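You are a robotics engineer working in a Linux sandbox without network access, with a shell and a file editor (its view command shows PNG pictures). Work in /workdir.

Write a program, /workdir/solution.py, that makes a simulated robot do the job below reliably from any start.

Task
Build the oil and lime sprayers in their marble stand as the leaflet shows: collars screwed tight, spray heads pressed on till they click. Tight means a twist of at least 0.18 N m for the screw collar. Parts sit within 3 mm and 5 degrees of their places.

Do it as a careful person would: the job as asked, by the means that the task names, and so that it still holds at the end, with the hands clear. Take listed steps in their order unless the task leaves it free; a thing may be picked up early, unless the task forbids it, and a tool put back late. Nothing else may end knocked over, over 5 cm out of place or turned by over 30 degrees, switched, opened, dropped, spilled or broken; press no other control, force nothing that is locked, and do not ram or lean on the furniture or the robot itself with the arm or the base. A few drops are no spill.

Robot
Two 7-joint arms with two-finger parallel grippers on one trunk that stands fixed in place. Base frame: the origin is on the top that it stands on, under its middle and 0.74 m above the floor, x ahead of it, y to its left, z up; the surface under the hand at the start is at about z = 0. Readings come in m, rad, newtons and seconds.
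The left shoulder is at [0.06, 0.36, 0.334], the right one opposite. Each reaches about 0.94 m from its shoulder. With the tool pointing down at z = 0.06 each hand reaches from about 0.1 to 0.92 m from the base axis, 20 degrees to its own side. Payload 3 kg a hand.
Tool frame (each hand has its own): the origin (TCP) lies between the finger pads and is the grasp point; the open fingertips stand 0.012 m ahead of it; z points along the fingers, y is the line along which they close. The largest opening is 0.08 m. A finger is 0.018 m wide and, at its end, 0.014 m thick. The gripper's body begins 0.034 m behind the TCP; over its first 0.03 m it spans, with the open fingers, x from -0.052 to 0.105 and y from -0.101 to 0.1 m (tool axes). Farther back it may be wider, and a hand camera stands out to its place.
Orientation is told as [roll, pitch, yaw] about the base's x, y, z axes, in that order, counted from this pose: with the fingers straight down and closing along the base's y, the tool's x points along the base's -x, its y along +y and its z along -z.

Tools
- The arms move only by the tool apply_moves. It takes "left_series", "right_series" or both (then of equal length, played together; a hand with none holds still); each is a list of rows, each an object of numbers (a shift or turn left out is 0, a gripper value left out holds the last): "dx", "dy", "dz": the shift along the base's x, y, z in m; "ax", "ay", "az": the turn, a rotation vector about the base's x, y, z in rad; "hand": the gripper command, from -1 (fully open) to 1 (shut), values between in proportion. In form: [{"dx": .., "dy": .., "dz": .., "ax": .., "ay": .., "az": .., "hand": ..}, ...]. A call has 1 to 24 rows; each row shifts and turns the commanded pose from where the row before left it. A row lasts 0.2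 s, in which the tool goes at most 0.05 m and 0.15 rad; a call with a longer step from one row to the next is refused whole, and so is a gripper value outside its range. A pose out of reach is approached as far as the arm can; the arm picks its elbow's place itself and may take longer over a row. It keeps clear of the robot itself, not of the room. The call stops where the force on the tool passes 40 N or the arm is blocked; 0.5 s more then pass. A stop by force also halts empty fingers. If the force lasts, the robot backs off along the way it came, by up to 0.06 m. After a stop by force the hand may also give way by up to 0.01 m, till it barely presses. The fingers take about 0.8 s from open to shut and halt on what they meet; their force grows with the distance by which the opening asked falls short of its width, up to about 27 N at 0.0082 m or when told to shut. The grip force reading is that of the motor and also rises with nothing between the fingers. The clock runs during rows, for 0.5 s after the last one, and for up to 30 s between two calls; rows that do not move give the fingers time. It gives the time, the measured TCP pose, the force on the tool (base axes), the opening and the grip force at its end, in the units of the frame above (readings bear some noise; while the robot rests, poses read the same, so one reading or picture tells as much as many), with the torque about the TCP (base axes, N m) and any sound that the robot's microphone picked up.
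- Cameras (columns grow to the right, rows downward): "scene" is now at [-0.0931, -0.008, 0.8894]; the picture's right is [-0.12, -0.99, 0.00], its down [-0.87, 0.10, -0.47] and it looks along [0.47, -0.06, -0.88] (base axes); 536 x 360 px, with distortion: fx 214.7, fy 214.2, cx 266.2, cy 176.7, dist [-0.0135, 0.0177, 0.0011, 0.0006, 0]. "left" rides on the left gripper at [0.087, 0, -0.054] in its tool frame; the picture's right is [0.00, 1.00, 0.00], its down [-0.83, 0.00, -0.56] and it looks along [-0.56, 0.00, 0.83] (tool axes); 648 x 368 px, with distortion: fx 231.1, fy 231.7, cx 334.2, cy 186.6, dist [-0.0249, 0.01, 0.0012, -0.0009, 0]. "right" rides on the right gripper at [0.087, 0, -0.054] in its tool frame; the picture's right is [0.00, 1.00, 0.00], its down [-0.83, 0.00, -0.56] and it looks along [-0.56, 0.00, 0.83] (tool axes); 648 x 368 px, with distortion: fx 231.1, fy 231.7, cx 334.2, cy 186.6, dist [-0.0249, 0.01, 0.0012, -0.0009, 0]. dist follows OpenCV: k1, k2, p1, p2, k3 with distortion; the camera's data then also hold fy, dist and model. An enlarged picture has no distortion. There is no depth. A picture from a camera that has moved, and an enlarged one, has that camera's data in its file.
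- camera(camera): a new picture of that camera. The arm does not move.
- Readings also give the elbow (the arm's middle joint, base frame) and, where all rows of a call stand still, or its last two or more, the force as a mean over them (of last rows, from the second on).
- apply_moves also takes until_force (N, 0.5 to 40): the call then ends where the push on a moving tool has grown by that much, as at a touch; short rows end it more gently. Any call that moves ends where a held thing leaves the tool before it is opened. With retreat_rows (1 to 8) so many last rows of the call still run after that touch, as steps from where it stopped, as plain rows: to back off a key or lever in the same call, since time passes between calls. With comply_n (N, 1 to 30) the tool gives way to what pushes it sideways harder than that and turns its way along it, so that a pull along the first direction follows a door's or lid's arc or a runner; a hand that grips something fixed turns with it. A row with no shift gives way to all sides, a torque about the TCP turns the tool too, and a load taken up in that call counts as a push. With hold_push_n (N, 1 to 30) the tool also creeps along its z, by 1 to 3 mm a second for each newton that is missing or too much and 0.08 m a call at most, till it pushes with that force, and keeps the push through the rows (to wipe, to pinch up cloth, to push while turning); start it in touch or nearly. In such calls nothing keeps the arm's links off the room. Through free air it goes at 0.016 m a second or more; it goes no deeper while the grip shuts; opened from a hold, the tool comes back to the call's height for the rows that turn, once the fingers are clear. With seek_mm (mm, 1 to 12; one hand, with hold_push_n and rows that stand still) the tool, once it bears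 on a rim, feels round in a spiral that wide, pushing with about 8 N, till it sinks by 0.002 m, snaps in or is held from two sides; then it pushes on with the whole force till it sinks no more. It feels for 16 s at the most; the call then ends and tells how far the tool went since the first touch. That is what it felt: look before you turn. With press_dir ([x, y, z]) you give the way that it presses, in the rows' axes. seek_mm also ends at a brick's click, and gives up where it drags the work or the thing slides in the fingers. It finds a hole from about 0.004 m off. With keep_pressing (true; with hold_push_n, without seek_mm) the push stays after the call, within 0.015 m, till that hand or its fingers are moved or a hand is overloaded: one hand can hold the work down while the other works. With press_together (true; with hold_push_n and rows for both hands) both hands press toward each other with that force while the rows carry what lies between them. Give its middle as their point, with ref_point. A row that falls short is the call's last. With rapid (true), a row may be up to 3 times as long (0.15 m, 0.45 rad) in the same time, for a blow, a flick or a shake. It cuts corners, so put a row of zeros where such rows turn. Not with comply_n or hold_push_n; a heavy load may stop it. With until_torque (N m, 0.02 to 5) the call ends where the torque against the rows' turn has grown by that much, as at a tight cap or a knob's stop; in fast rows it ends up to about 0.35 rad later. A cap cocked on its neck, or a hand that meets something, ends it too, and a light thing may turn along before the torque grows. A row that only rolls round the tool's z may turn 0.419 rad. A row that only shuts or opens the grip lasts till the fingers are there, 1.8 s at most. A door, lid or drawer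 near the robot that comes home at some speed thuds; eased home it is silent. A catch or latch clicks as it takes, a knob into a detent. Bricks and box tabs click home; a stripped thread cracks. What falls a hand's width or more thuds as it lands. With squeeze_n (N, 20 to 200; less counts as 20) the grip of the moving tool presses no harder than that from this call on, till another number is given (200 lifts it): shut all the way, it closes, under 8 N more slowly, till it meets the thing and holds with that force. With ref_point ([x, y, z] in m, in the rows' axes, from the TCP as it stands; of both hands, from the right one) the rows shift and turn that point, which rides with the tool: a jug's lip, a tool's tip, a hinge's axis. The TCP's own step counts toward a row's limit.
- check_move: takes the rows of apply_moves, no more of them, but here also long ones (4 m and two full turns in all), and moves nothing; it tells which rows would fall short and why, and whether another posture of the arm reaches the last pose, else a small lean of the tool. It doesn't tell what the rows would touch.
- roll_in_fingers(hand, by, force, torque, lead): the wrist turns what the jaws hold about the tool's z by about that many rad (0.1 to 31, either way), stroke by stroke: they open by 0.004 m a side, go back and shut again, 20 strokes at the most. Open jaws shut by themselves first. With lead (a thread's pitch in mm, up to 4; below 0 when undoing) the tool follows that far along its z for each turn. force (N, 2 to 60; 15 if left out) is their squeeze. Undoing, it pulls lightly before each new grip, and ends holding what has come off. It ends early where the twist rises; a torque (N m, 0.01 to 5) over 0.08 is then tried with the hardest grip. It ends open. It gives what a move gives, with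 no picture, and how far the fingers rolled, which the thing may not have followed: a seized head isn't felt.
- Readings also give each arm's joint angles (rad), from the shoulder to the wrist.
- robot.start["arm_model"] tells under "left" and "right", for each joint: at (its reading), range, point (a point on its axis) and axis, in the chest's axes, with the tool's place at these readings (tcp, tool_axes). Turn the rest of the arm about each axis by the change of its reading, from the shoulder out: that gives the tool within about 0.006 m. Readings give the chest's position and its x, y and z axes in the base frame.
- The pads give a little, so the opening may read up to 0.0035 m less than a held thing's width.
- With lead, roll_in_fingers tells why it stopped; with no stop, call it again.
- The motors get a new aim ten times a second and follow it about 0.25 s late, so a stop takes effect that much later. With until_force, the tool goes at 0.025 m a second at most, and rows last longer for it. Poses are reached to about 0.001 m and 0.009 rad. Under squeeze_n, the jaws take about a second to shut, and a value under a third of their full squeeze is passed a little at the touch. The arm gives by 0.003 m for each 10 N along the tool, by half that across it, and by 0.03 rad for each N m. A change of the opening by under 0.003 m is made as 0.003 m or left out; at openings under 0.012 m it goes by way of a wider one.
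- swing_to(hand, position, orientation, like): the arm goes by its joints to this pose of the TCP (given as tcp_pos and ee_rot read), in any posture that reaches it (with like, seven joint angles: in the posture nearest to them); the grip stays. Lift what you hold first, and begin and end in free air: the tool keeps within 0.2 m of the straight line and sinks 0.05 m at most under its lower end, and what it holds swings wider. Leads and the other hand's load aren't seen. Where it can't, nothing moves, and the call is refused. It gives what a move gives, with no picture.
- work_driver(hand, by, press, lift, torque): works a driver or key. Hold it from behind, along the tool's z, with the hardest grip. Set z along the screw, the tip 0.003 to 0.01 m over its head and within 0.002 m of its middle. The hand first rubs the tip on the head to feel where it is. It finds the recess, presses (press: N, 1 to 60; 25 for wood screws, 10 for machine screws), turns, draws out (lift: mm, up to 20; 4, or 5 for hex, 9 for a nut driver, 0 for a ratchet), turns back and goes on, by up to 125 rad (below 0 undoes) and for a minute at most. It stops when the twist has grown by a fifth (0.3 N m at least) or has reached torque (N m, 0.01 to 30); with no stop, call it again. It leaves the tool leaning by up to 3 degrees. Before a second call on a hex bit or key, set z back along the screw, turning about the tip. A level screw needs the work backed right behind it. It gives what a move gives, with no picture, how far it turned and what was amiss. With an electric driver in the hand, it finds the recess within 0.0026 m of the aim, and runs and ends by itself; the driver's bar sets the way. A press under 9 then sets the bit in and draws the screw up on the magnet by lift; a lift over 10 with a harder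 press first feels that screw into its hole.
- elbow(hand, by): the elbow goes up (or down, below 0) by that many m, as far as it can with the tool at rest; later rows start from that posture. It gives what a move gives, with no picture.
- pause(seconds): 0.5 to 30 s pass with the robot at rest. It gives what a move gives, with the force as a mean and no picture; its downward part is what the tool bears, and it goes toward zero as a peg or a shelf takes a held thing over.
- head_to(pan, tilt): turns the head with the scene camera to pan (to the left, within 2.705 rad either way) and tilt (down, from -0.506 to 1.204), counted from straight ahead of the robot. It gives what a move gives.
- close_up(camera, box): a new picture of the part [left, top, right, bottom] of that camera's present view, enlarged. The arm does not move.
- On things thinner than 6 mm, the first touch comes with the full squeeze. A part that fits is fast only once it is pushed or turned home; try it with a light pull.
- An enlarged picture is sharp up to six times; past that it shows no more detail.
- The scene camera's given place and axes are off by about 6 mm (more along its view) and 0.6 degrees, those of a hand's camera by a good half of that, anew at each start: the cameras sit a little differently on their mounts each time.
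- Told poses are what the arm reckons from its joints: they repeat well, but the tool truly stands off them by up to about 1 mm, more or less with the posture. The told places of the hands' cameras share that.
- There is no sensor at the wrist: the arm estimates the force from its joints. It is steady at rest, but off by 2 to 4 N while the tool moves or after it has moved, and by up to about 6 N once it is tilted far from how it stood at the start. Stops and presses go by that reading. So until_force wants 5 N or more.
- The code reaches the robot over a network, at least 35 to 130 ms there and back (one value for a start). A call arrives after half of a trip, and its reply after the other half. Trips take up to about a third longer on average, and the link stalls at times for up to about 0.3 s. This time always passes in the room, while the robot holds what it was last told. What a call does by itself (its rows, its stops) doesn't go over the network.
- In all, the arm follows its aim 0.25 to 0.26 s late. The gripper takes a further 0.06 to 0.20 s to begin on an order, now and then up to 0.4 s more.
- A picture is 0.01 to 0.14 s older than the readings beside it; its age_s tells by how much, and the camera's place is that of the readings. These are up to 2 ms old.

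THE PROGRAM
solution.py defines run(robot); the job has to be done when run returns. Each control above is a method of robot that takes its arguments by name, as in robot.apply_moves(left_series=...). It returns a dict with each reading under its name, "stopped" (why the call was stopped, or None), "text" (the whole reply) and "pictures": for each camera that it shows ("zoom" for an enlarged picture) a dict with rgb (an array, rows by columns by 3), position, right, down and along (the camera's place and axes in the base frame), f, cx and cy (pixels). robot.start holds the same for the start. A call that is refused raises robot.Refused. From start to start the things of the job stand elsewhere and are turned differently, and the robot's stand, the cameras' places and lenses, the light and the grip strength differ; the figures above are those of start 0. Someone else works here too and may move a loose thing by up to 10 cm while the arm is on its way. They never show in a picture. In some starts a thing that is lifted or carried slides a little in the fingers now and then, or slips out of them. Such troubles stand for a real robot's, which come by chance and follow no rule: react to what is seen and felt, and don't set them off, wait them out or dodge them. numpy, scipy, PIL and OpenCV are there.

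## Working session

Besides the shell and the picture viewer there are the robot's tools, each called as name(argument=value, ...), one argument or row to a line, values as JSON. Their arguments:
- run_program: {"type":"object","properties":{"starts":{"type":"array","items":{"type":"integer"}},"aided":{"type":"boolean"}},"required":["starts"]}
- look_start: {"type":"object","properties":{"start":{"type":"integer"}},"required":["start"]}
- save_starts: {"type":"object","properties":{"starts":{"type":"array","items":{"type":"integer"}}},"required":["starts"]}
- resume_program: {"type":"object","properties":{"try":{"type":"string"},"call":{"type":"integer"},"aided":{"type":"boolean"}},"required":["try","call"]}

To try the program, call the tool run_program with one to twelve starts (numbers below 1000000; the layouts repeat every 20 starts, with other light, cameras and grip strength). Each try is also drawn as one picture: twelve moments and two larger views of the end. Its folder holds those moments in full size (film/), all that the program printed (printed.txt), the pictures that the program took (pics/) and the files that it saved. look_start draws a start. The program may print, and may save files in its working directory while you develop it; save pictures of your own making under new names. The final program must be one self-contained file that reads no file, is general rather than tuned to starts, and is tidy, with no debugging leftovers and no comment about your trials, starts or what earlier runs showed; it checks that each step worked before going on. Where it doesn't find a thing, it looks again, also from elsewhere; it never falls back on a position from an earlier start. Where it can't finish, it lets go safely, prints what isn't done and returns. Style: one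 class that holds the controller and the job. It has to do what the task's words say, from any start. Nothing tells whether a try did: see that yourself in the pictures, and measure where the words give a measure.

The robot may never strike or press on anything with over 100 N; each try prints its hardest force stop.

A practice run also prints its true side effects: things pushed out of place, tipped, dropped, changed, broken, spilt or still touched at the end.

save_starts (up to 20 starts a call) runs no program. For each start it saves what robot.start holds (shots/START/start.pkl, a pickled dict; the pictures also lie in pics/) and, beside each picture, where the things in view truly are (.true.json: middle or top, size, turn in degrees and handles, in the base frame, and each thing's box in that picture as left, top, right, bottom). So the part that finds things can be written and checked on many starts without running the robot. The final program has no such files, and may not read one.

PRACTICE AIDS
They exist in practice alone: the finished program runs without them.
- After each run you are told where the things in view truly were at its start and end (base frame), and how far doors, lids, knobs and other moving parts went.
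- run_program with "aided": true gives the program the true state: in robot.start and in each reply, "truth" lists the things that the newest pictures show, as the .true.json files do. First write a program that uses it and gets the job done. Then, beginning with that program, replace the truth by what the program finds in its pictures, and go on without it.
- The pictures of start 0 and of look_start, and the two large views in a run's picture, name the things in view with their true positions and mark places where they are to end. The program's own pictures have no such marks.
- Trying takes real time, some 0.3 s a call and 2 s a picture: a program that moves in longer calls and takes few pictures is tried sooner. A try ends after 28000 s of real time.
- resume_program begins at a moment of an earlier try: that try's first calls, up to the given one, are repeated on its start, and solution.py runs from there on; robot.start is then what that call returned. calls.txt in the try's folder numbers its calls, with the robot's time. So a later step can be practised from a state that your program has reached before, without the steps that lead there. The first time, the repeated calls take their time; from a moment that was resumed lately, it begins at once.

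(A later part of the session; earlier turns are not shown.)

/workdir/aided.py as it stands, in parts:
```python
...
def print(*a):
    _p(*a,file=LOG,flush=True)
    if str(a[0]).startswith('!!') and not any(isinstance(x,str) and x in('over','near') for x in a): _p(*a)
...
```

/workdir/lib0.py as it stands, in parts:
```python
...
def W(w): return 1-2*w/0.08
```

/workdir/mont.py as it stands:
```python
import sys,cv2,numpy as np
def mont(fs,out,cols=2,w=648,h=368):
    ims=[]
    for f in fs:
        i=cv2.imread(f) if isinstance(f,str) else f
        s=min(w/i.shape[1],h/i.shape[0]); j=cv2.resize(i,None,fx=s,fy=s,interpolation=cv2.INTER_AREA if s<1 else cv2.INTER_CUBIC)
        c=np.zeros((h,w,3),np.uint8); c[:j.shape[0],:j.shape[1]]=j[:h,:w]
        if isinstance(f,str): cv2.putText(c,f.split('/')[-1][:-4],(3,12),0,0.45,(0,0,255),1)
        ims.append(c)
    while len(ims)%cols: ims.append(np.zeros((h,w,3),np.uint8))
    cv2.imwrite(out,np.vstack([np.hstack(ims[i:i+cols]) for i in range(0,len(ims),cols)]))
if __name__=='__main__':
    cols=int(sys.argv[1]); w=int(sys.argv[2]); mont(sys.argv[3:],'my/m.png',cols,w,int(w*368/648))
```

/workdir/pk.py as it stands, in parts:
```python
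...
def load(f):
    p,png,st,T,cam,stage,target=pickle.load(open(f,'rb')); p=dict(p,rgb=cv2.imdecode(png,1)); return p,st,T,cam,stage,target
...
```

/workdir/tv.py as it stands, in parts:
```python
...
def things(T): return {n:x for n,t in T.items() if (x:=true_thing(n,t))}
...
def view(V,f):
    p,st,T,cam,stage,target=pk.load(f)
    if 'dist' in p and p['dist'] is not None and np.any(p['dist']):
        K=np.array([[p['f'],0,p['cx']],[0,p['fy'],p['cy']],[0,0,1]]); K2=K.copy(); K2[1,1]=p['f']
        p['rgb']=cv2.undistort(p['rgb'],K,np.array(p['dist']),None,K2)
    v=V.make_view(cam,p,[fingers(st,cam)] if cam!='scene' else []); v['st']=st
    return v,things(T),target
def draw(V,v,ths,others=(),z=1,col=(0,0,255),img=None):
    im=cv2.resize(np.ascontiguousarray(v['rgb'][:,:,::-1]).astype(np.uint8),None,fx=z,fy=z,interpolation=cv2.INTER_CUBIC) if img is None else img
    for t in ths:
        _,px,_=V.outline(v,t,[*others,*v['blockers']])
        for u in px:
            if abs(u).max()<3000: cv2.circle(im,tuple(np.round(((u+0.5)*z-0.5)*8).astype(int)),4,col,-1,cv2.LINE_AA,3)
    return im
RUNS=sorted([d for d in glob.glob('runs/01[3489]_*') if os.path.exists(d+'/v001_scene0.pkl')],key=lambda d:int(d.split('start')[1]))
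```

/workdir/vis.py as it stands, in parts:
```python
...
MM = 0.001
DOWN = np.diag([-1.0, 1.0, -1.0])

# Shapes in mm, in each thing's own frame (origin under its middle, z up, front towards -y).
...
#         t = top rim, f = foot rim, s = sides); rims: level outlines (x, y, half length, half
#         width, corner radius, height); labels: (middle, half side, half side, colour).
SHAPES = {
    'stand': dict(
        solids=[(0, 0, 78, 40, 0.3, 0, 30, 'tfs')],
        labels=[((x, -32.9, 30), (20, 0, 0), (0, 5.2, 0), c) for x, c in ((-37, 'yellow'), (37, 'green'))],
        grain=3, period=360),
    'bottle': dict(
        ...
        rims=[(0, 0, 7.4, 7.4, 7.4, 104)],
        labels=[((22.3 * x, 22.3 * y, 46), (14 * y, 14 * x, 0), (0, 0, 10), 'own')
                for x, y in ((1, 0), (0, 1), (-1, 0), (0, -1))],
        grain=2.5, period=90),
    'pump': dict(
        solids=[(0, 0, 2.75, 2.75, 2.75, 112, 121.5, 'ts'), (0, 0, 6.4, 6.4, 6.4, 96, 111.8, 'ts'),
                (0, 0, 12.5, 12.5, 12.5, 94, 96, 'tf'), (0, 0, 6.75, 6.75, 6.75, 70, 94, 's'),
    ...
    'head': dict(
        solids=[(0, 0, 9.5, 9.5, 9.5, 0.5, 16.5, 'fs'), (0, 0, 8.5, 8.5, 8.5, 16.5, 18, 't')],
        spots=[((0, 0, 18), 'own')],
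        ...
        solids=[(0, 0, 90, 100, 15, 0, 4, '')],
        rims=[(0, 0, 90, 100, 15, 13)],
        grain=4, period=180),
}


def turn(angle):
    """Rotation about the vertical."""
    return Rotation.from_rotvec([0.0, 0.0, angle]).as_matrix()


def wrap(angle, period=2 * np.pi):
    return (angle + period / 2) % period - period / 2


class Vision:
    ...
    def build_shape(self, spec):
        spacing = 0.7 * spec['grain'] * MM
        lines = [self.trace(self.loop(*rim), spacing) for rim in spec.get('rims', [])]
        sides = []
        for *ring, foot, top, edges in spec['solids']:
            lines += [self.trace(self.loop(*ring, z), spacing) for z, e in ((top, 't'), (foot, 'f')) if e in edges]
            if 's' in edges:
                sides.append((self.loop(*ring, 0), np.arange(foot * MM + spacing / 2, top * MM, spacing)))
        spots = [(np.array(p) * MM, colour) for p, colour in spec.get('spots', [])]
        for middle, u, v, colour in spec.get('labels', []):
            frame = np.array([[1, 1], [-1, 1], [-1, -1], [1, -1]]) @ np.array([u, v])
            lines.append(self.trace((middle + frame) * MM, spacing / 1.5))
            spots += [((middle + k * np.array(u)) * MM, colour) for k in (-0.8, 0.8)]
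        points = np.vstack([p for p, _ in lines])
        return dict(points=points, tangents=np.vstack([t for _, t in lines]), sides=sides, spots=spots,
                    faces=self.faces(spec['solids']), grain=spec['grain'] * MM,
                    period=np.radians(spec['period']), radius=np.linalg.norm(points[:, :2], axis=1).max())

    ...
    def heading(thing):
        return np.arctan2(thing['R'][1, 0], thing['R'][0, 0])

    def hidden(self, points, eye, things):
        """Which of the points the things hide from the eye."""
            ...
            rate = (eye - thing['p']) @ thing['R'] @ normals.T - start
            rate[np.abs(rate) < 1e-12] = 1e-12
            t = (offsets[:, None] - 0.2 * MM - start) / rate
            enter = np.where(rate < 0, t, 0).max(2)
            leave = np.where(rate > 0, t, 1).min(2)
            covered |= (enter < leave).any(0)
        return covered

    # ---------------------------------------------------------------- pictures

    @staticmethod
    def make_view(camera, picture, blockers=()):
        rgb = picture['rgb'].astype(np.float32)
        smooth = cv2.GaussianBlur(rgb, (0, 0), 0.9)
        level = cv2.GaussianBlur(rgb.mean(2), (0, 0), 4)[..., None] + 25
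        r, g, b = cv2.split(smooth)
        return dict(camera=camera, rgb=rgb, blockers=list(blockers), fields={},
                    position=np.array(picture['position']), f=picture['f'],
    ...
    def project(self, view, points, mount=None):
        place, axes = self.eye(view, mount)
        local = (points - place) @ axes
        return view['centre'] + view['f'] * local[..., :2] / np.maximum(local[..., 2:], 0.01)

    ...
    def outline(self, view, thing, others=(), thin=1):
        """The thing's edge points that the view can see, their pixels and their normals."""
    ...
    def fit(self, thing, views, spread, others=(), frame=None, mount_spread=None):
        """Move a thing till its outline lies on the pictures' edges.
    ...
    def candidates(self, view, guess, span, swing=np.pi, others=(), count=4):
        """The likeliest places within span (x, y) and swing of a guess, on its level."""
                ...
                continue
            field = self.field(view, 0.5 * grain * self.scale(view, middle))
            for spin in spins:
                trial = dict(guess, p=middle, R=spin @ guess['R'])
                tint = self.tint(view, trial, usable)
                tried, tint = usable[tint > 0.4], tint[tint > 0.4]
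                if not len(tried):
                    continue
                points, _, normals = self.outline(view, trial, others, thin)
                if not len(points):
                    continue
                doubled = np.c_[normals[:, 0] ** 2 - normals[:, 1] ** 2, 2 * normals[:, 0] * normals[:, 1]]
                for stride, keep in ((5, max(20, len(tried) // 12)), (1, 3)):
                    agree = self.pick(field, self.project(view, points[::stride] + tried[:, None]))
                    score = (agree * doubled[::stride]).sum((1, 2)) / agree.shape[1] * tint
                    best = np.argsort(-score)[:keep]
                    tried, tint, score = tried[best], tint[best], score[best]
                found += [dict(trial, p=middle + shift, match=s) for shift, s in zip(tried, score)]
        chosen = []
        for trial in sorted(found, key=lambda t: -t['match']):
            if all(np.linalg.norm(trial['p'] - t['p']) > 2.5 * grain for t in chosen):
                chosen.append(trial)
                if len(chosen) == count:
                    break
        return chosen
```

View /workdir/my/m.png

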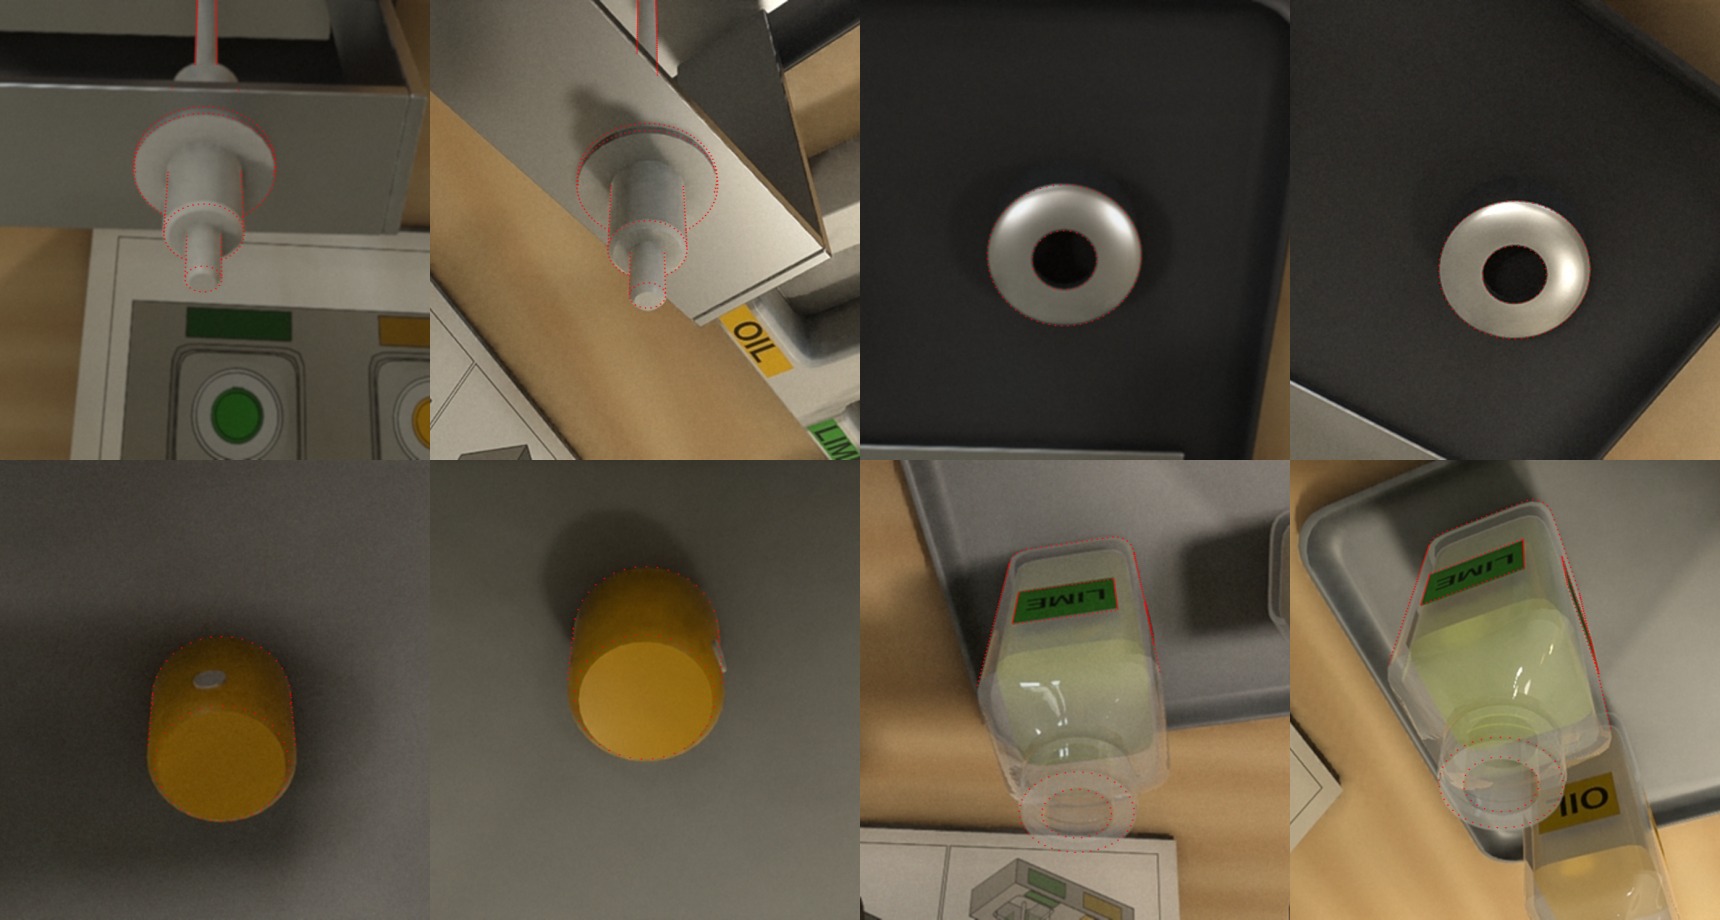

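```bash
cd /workdir; python3 - <<'E'
s=open('vis.py').read()
s=s.replace("""        solids=[(0, 0, 9.5, 9.5, 9.5, 0.5, 16.5, 'fs'), (0, 0, 8.5, 8.5, 8.5, 16.5, 18, 't')],""","""        solids=[(0, 0, 9.5, 9.5, 9.5, 0.5, 16.5, 'tfs')],
        rims=[(0, 0, 8.4, 8.4, 8.4, 18)],""")
s=s.replace("(0, 0, 6.4, 6.4, 6.4, 96, 111.8, 'ts')","(0, 0, 6.5, 6.5, 6.5, 96, 111.3, 'ts')").replace("(0, 0, 10), 'own')","(0, 0, 9.8), 'own')")
open('vis.py','w').write(s)
E
cat > t5.py <<'E'
from tv import *
V=Vision(); M=pickle.load(open('mounts.pkl','rb')); ims=[]
for d,f in (('runs/021_start26','v011_wide_left'),('runs/021_start30','v024_wide_right'),('runs/021_start24','v015_wide_left'),('runs/021_start32','v011_wide_left')):
    for h in('left','right'): V.mounts[h]=M[d,h]
    v,T,_=view(V,f'{d}/{f}.pkl')
    ims.append(draw(V,v,[t for t in T.values() if t['kind'] in('tray','holder')],list(T.values()),z=1.5))
mont(ims,'my/m.png',2,972,558)
E
python3 t5.py
```

```text
(no output)
```

View /workdir/my/m.png

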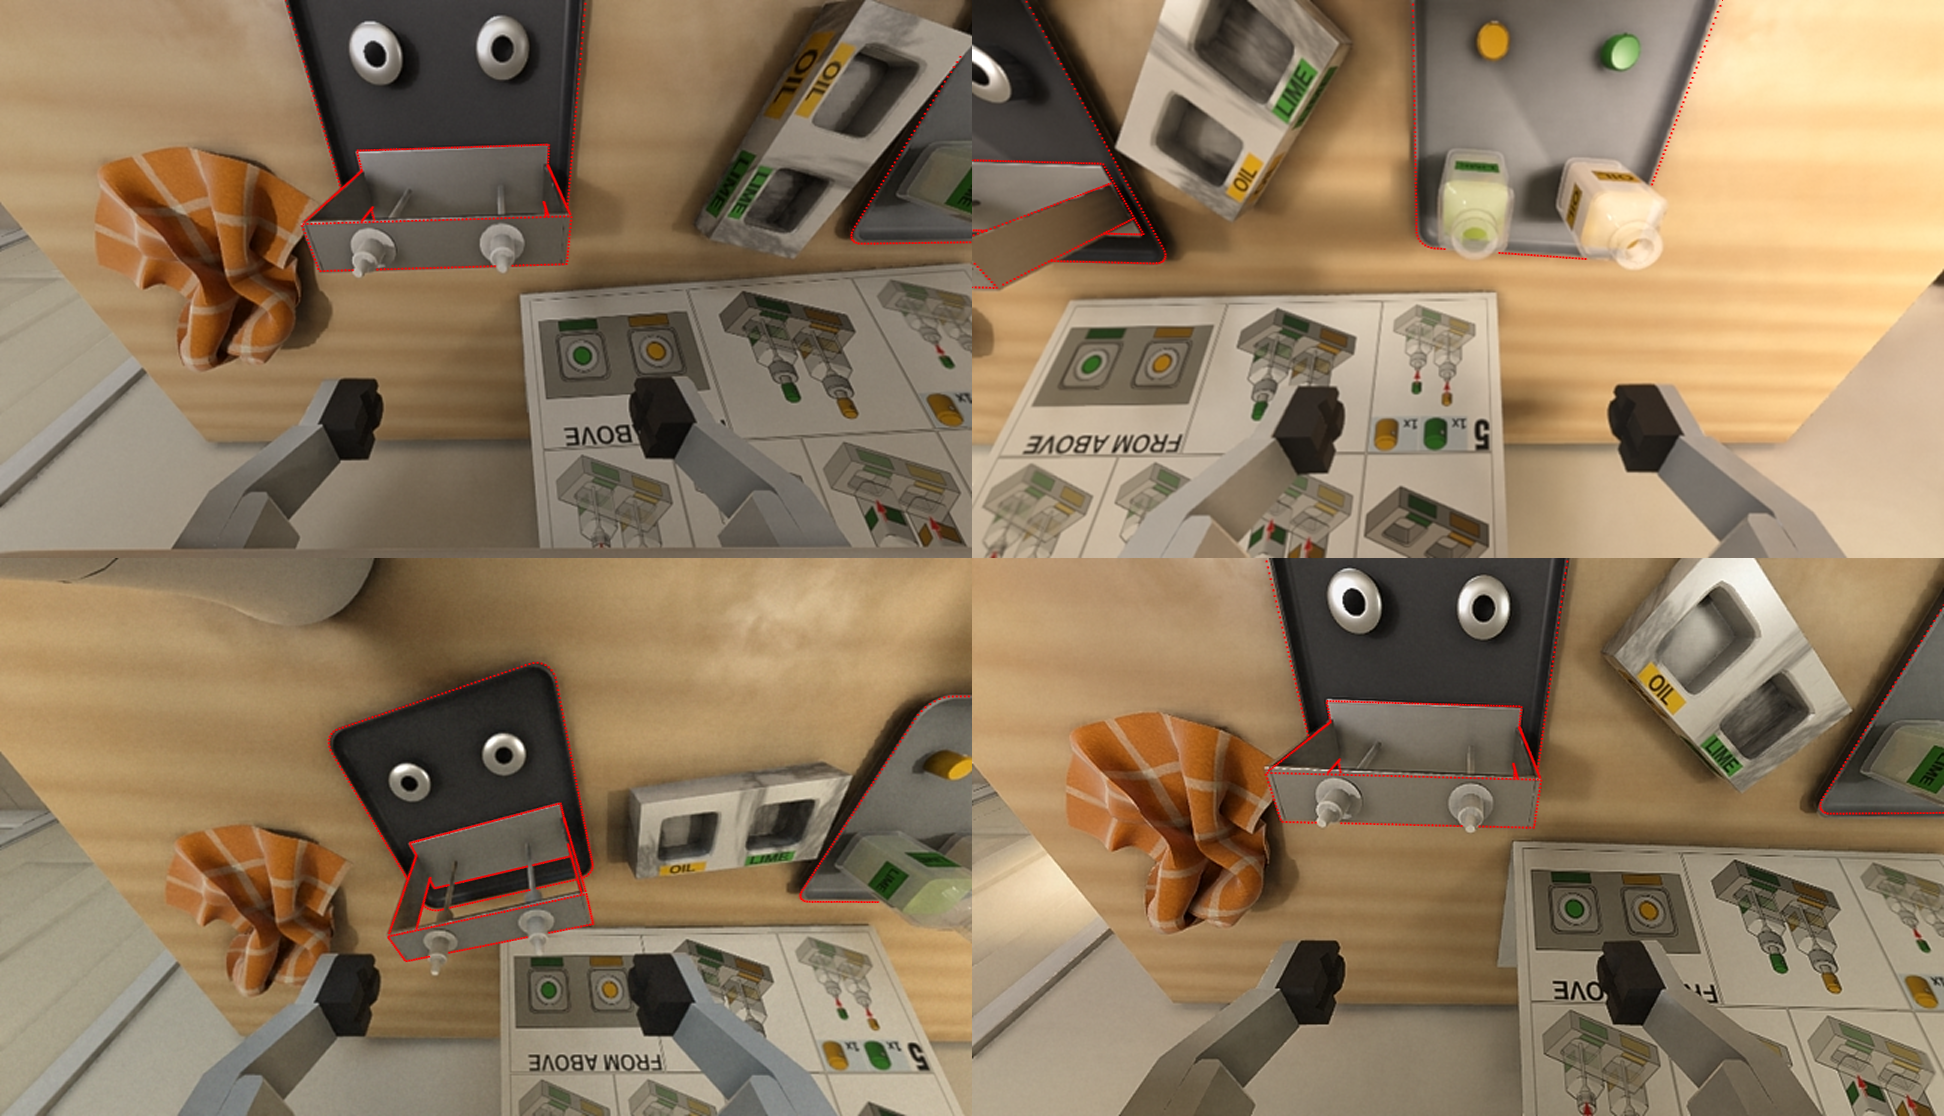

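```bash
cd /workdir; cat > t6.py <<'E'
from tv import *
V=Vision(); ims=[]
for d in sorted(glob.glob('runs/02[01]_*'))[:6]:
    v,T,_=view(V,d+'/v002_sceneW.pkl'); L=pk.load(d+'/v002_sceneW.pkl')[2]['sprayer leaflet']
    st=V.fit(V.candidates(v,T['marble stand'],(.02,.02),.05,count=1)[0],[v],[.004,.004,0,0,0,.05]); e=st['p']-T['marble stand']['p']; print(e*1e3)
    p=np.r_[L['centre'][:2],0]+e; R=turn(np.radians(L['yaw']))
    im=draw(V,v,[],z=1.2)
    P=np.array([[-.21,-.0965,0.001],[.21,-.0965,0.001],[.21,0,.265],[-.21,0,.265]])@R.T+p
    px=(V.project(v,P)+.5)*1.2-.5; cv2.polylines(im,[np.round(px*8).astype(np.int32)],True,(0,0,255),1,cv2.LINE_AA,3); ims.append(im)
mont(ims,'my/m.png',3,643,432)
E
python3 t6.py
```

```text
Traceback (most recent call last):
  File "/workdir/t6.py", line 4, in <module>
    v,T,_=view(V,d+'/v002_sceneW.pkl'); L=pk.load(d+'/v002_sceneW.pkl')[2]['sprayer leaflet']
                                          ~~~~~~~~~~~~~~~~~~~~~~~~~~~~~~~~^^^^^^^^^^^^^^^^^^^
KeyError: 'sprayer leaflet'
```

View /workdir/my/m.png

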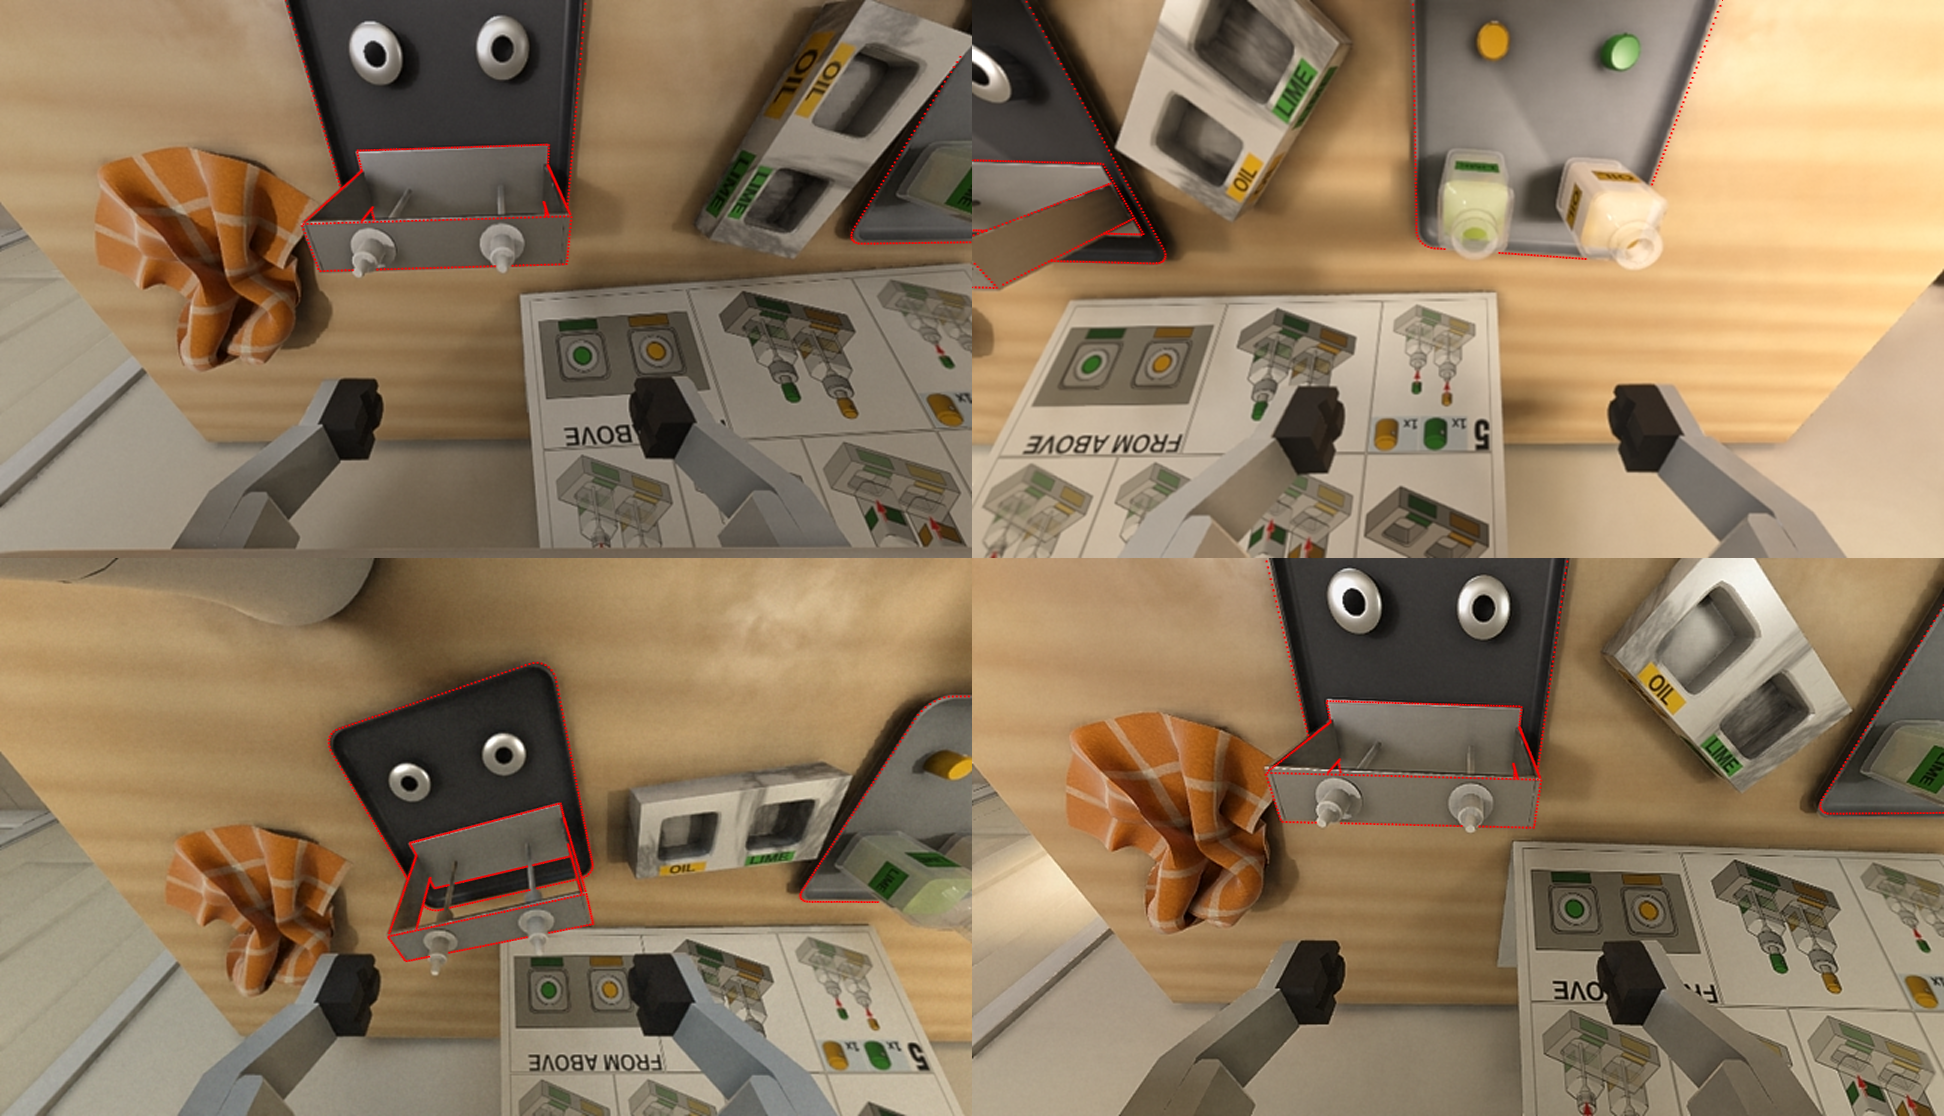

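```bash
cd /workdir; sed -i "s#L=pk.load(d+'/v002_sceneW.pkl')\[2\]#L=pk.load(sorted(glob.glob(d+'/v0*.pkl'))[-1])[2]#; s#mont(ims,'my/m.png',3,643,432)#mont(ims[:4],'my/m.png',2,643,432)#" t6.py; python3 t6.py
```

```text
[ 0.21 11.69  0.  ]
[-1.75 10.92  0.  ]
[ 1.02 -0.04  0.  ]
[ 2.52 13.    0.  ]
[ 7.19  5.39 -0.  ]
[-4.12  4.36  0.  ]
```

View /workdir/my/m.png

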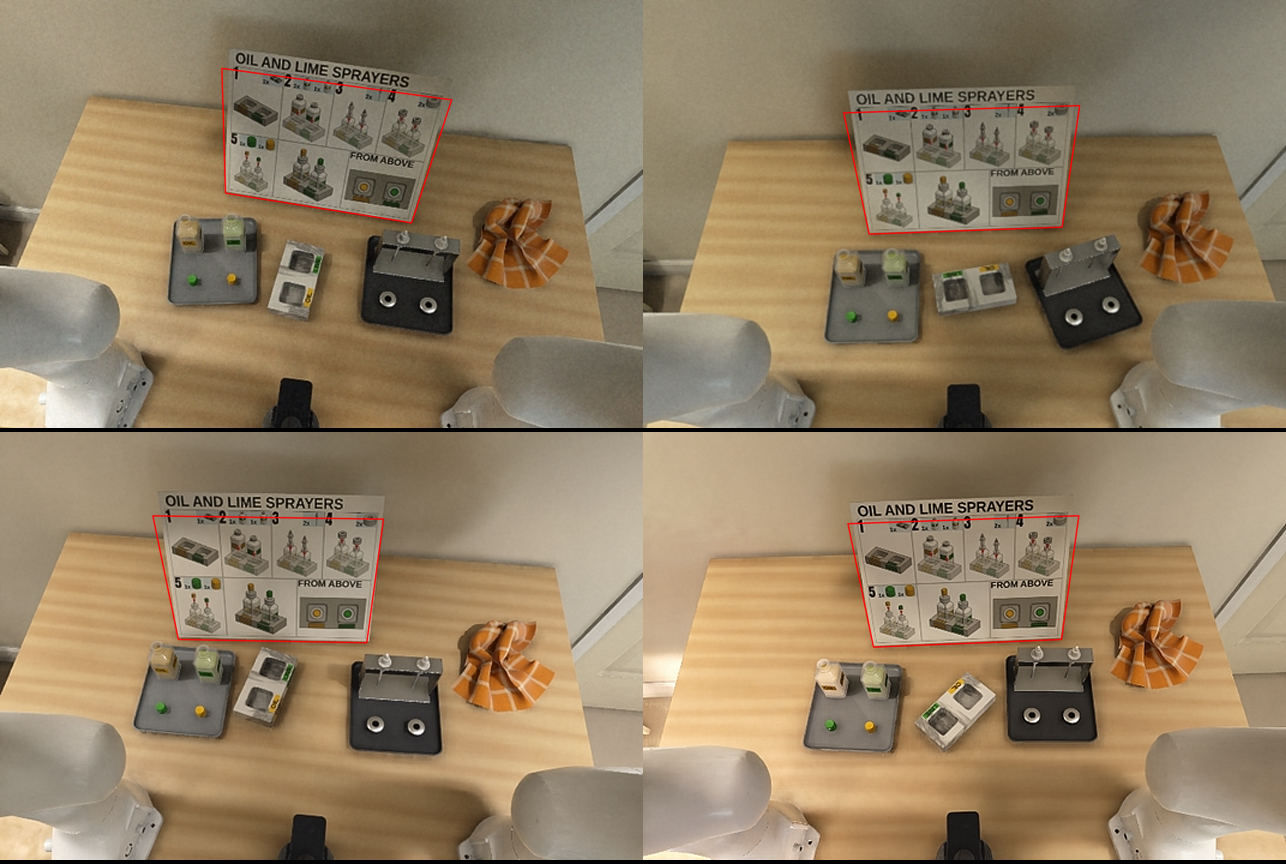

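```bash
cd /workdir; python3 - <<'E'
s=open('vis.py').read()
s=s.replace("""        rims=[(0, 0, 90, 100, 15, 13)],
        grain=4, period=180),
""","""        rims=[(0, 0, 90, 100, 15, 13)],
        walls=[(86 * x, 96 * y, 4 + 86 * abs(y), 4 + 96 * abs(x), 4, 0, 13) for x, y in AROUND],
        grain=4, period=180),
    'leaflet': dict(
        solids=[(0, 7.65 * k, 209, 96.5 - 7.65 * k, 1, 0, 26.5 * k, '') for k in range(1, 11)],
        labels=[((0, -20, 133), (210, 0, 0), (0, 76.5, 132), None)],
        walls=[(0, 7.65 * k, 210, 96.5 - 7.65 * k, 1, 0, 26.5 * k + 26.5) for k in range(10)],
        grain=7, period=360),
""")
s=s.replace("""'own')
                for x, y in ((1, 0), (0, 1), (-1, 0), (0, -1))],""","""'own') for x, y in AROUND],""")
s=s.replace("""DOWN = np.diag([-1.0, 1.0, -1.0])
""","""AROUND = ((1, 0), (0, 1), (-1, 0), (0, -1))
""")
s=s.replace("""#         width, corner radius, height); labels: (middle, half side, half side, colour).""","""#         width, corner radius, height); labels: (middle, half side, half side, colour);
# walls: the prisms to keep clear of, where they are not the solids; grain: the size of its details.""")
s=s.replace("for k in (-0.8, 0.8)]","for k in (-0.8, 0.8) if colour]")
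s=s.replace("""                    faces=self.faces(spec['solids']), grain""","""                    walls=np.array([wall[:7] for wall in spec.get('walls', spec['solids'])]) * MM,
                    faces=self.faces(spec['solids']), grain""")
s=s.replace("""    # ---------------------------------------------------------------- pictures
""","""    def gap(self, posts, things):
        \"\"\"The least level gap between the things and upright round posts (x, y, radius, foot, top).\"\"\"
        least = 1.0
        for thing in things:
            walls = self.shapes[thing['kind']]['walls']
            local = ((posts[:, :2] - thing['p'][:2]) @ turn(self.heading(thing))[:2, :2])[:, None]
            out = np.abs(local - walls[:, :2]) - walls[:, 2:4] + walls[:, 4:5]
            gaps = np.linalg.norm(np.maximum(out, 0), axis=2) + np.minimum(out.max(2), 0) - walls[:, 4] - posts[:, 2:3]
            level = (posts[:, 3:4] < thing['p'][2] + walls[:, 6]) & (posts[:, 4:5] > thing['p'][2] + walls[:, 5])
            least = min(least, gaps[level].min(initial=1.0))
        return least

    def has_room(self, thing, others):
        \"\"\"Whether the thing can stand there without lying inside another.\"\"\"
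        _, _, a, b, _, foot, top, _ = SHAPES[thing['kind']]['solids'][0]
        post = np.r_[thing['p'][:2], min(a, b) * MM, thing['p'][2] + (np.array([0.6, 0.4]) * (foot - top) + top) * MM]
        return self.gap(post[None], others) > -0.005

    # ---------------------------------------------------------------- pictures
""")
s=s.replace("""            if all(np.linalg.norm(trial['p'] - t['p']) > 2.5 * grain for t in chosen):
""","""            if (all(np.linalg.norm(trial['p'] - t['p']) > 2.5 * grain for t in chosen)
                    and (thing_free := self.has_room(trial, others))
                    and self.hidden(shape['points'][::thin] @ trial['R'].T + trial['p'], eye, others).mean() < 0.8):
""").replace("(thing_free := self.has_room(trial, others))","self.has_room(trial, others)")
s=s.replace("points, _, normals = self.outline(view, trial, others, thin)","points, _, normals = self.outline(view, trial, others if blocks.max() == 1 else (), thin)")
open('vis.py','w').write(s)
E
cat > t1.py <<'E'
from tv import *
V=Vision(); ims=[]
ALL=RUNS+sorted(glob.glob('runs/02[01]_*'))
for d in ALL[int(sys.argv[1]):int(sys.argv[2])]:
    v,T,_=view(V,d+'/v001_scene0.pkl'); W=[]; line=d[9:]; t0=time.time()
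    TT=pk.load(sorted(glob.glob(d+'/v0*.pkl'))[-1])[2]; L=TT.get('sprayer leaflet')
    if L: T['L']=V.thing('leaflet',[*L['centre'][:2],0],np.radians(L['yaw']))
    for kind,col,z in(('leaflet',None,0),('stand',None,0),('holder',None,.004),('bottle','yellow',.004),('bottle','green',.004),('tray',None,0),('tray',None,0),('collar',None,.004),('collar',None,.004),('head','yellow',.004),('head','green',.004)):
        if kind=='leaflet':
            if os.path.exists(d+'/v002_sceneW.pkl'):
                w=view(V,d+'/v002_sceneW.pkl')[0]; c=V.candidates(w,V.thing(kind,[0.55,0,0],-np.pi/2),(0.12,0.2),0.4,count=6)
            elif L: W.append(dict(T['L'],p=T['L']['p']+[0.008,0,0])); continue
            else: line+=' NOLEAF'; continue
        else:
            w=v; c=V.candidates(v,V.thing(kind,[0.31,0,z],0,col),(0.2,0.42),others=W,count=6)
        c=sorted([V.fit(t,[w],[.004,.004,0,0,0,.05 if V.shapes[kind]['period'] else 0],W) for t in c],key=lambda t:-t['match'])
        tr=[t for t in T.values() if t['kind']==kind and t['colour']==col]
        ok=[any(np.linalg.norm(t['p']-u['p'])<0.03 and (not V.shapes[kind]['period'] or abs(wrap(V.heading(t)-V.heading(u),V.shapes[kind]['period']))<0.15) for u in tr) for t in c]
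        good=[t['match'] for t,o in zip(c,ok) if o]; bad=[t['match'] for t,o in zip(c,ok) if not o]
        line+=' %s %.0f/%.0f%s'%(kind[:3],100*max(good+[0]),100*max(bad+[0]),'' if ok and ok[0] else '!'); W+=c[:1]
    print(line,'%.0fs'%(time.time()-t0),flush=True); ims.append(draw(V,v,W,W))
mont(ims[:6],'my/m%s.png'%sys.argv[1],3,536,357)
E
export OMP_NUM_THREADS=1; (python3 t1.py 0 13 > /tmp/a.txt 2>&1 &  python3 t1.py 13 26 > /tmp/b.txt 2>&1; wait); cat /tmp/a.txt /tmp/b.txt
```

```text
start1 sta 76/35 hol 63/32 bot 55/46 bot 59/44 tra 87/62 tra 69/50 col 96/32 col 95/32 hea 61/27 hea 58/0 9s
start2 sta 74/30 hol 61/48 bot 56/48 bot 61/39 tra 78/52 tra 60/41 col 95/31 col 95/31 hea 61/21 hea 58/0 9s
start3 sta 66/31 hol 66/50 bot 55/29 bot 70/30 tra 70/53 tra 60/53 col 95/29 col 94/29 hea 64/43 hea 61/0 9s
start4 sta 70/41 hol 66/56 bot 56/40 bot 72/27 tra 0/78! tra 0/65! col 95/30 col 95/30 hea 80/41 hea 64/0 9s
start5 sta 67/32 hol 63/58 bot 69/41 bot 67/47 tra 54/67! tra 54/56! col 96/25 col 95/25 hea 58/24 hea 61/0 9s
start6 sta 58/31 hol 57/47 bot 68/61 bot 62/35 tra 57/42 tra 50/42 col 94/28 col 93/28 hea 67/33 hea 58/0 9s
start7 sta 70/41 hol 60/49 bot 48/40 bot 53/33 tra 75/59 tra 58/59! col 94/30 col 93/30 hea 66/41 hea 58/0 9s
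start8 sta 65/32 hol 61/61 bot 45/40 bot 51/37 tra 77/40 tra 64/40 col 95/31 col 94/31 hea 58/22 hea 53/0 9s
start9 sta 63/32 hol 65/49 bot 51/39 bot 55/30 tra 86/59 tra 65/59 col 97/28 col 97/28 hea 62/41 hea 59/0 10s
start10 sta 65/29 hol 59/50 bot 41/30 bot 48/19 tra 66/51 tra 50/36 col 92/28 col 92/28 hea 60/26 hea 54/0 10s
start11 sta 65/38 hol 60/55 bot 46/38 bot 53/36 tra 66/38 tra 52/36 col 94/25 col 94/25 hea 64/27 hea 51/0 9s
start12 sta 64/33 hol 63/48 bot 65/40 bot 68/57 tra 66/51 tra 51/47 col 96/30 col 95/30 hea 59/17 hea 56/0 9s
start13 sta 62/32 hol 67/48 bot 44/49! bot 0/14! tra 71/56 tra 63/42 col 94/25 col 93/25 hea 57/44 hea 48/0 10s
start14 sta 74/35 hol 62/54 bot 46/31 bot 52/48 tra 80/48 tra 70/48 col 96/24 col 96/24 hea 64/39 hea 55/0 9s
start15 sta 64/30 hol 63/50 bot 46/39 bot 62/29 tra 75/53 tra 72/53 col 96/30 col 95/30 hea 65/26 hea 61/0 9s
start16 sta 63/36 hol 64/46 bot 49/28 bot 61/24 tra 69/33 tra 64/36 col 94/29 col 94/29 hea 71/0 hea 59/0 9s
start17 sta 71/33 hol 65/43 bot 57/41 bot 62/43 tra 72/75! tra 72/56 col 97/28 col 96/28 hea 65/35 hea 61/0 9s
start18 sta 67/26 hol 60/48 bot 52/28 bot 60/26 tra 73/59 tra 71/45 col 95/33 col 95/33 hea 68/40 hea 65/0 9s
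start19 sta 77/30 hol 64/45 bot 69/44 bot 56/43 tra 60/72! tra 60/49 col 94/31 col 94/31 hea 67/23 hea 62/0 9s
start22 lea 70/44 sta 73/31 hol 0/63! bot 50/41 bot 50/43 tra 0/80! tra 0/71! col 95/27 col 94/28 hea 62/36 hea 54/0 10s
start24 lea 74/41 sta 69/31 hol 0/65! bot 50/40 bot 50/16 tra 0/76! tra 0/58! col 93/26 col 92/26 hea 60/39 hea 60/0 10s
start26 lea 85/56 sta 68/33 hol 0/59! bot 48/35 bot 57/30 tra 0/81! tra 0/72! col 96/28 col 95/28 hea 71/24 hea 57/0 10s
start30 lea 70/43 sta 72/29 hol 0/64! bot 65/33 bot 66/17 tra 0/73! tra 0/68! col 96/28 col 96/28 hea 61/30 hea 57/0 9s
start32 lea 81/46 sta 64/34 hol 0/65! bot 54/32 bot 56/16 tra 0/70! tra 0/66! col 95/31 col 94/31 hea 75/18 hea 66/0 9s
start39 lea 82/45 sta 76/30 hol 0/66! bot 53/29 bot 56/33 tra 0/78! tra 0/68! col 95/25 col 94/25 hea 68/20 hea 64/0 9s
```

```bash
cd /workdir; python3 - <<'E'
s=open('t1.py').read()
s=s.replace("    if L: T['L']","    T.update({k:x for k,x in things(TT).items() if x['kind'] in('tray','holder')})\n    if L: T['L']")
s=s.replace("for d in ALL[int(sys.argv[1]):int(sys.argv[2])]:","for d in [d for d in ALL if d.split('start')[1] in sys.argv[2:] or sys.argv[2]=='half' and ALL.index(d)%2==int(sys.argv[1])]:")
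s=s.replace("draw(V,v,W,W)","draw(V,v,W,W,z=1.5)").replace("3,536,357)","2,804,536)")
open('t1.py','w').write(s)
E
export OMP_NUM_THREADS=1; python3 t1.py 0 13 5 19 4
```

```text
start4 sta 70/41 hol 66/56 bot 56/40 bot 72/27 tra 78/44 tra 65/34 col 95/30 col 95/30 hea 80/41 hea 64/0 9s
start5 sta 67/32 hol 63/58 bot 69/41 bot 67/47 tra 54/67! tra 54/56! col 96/25 col 95/25 hea 58/24 hea 61/0 9s
start13 sta 62/32 hol 67/48 bot 44/49! bot 0/14! tra 71/56 tra 63/42 col 94/25 col 93/25 hea 57/44 hea 48/0 9s
start19 sta 77/30 hol 64/45 bot 69/44 bot 56/43 tra 72/37 tra 60/49 col 94/31 col 94/31 hea 67/23 hea 62/0 8s
```

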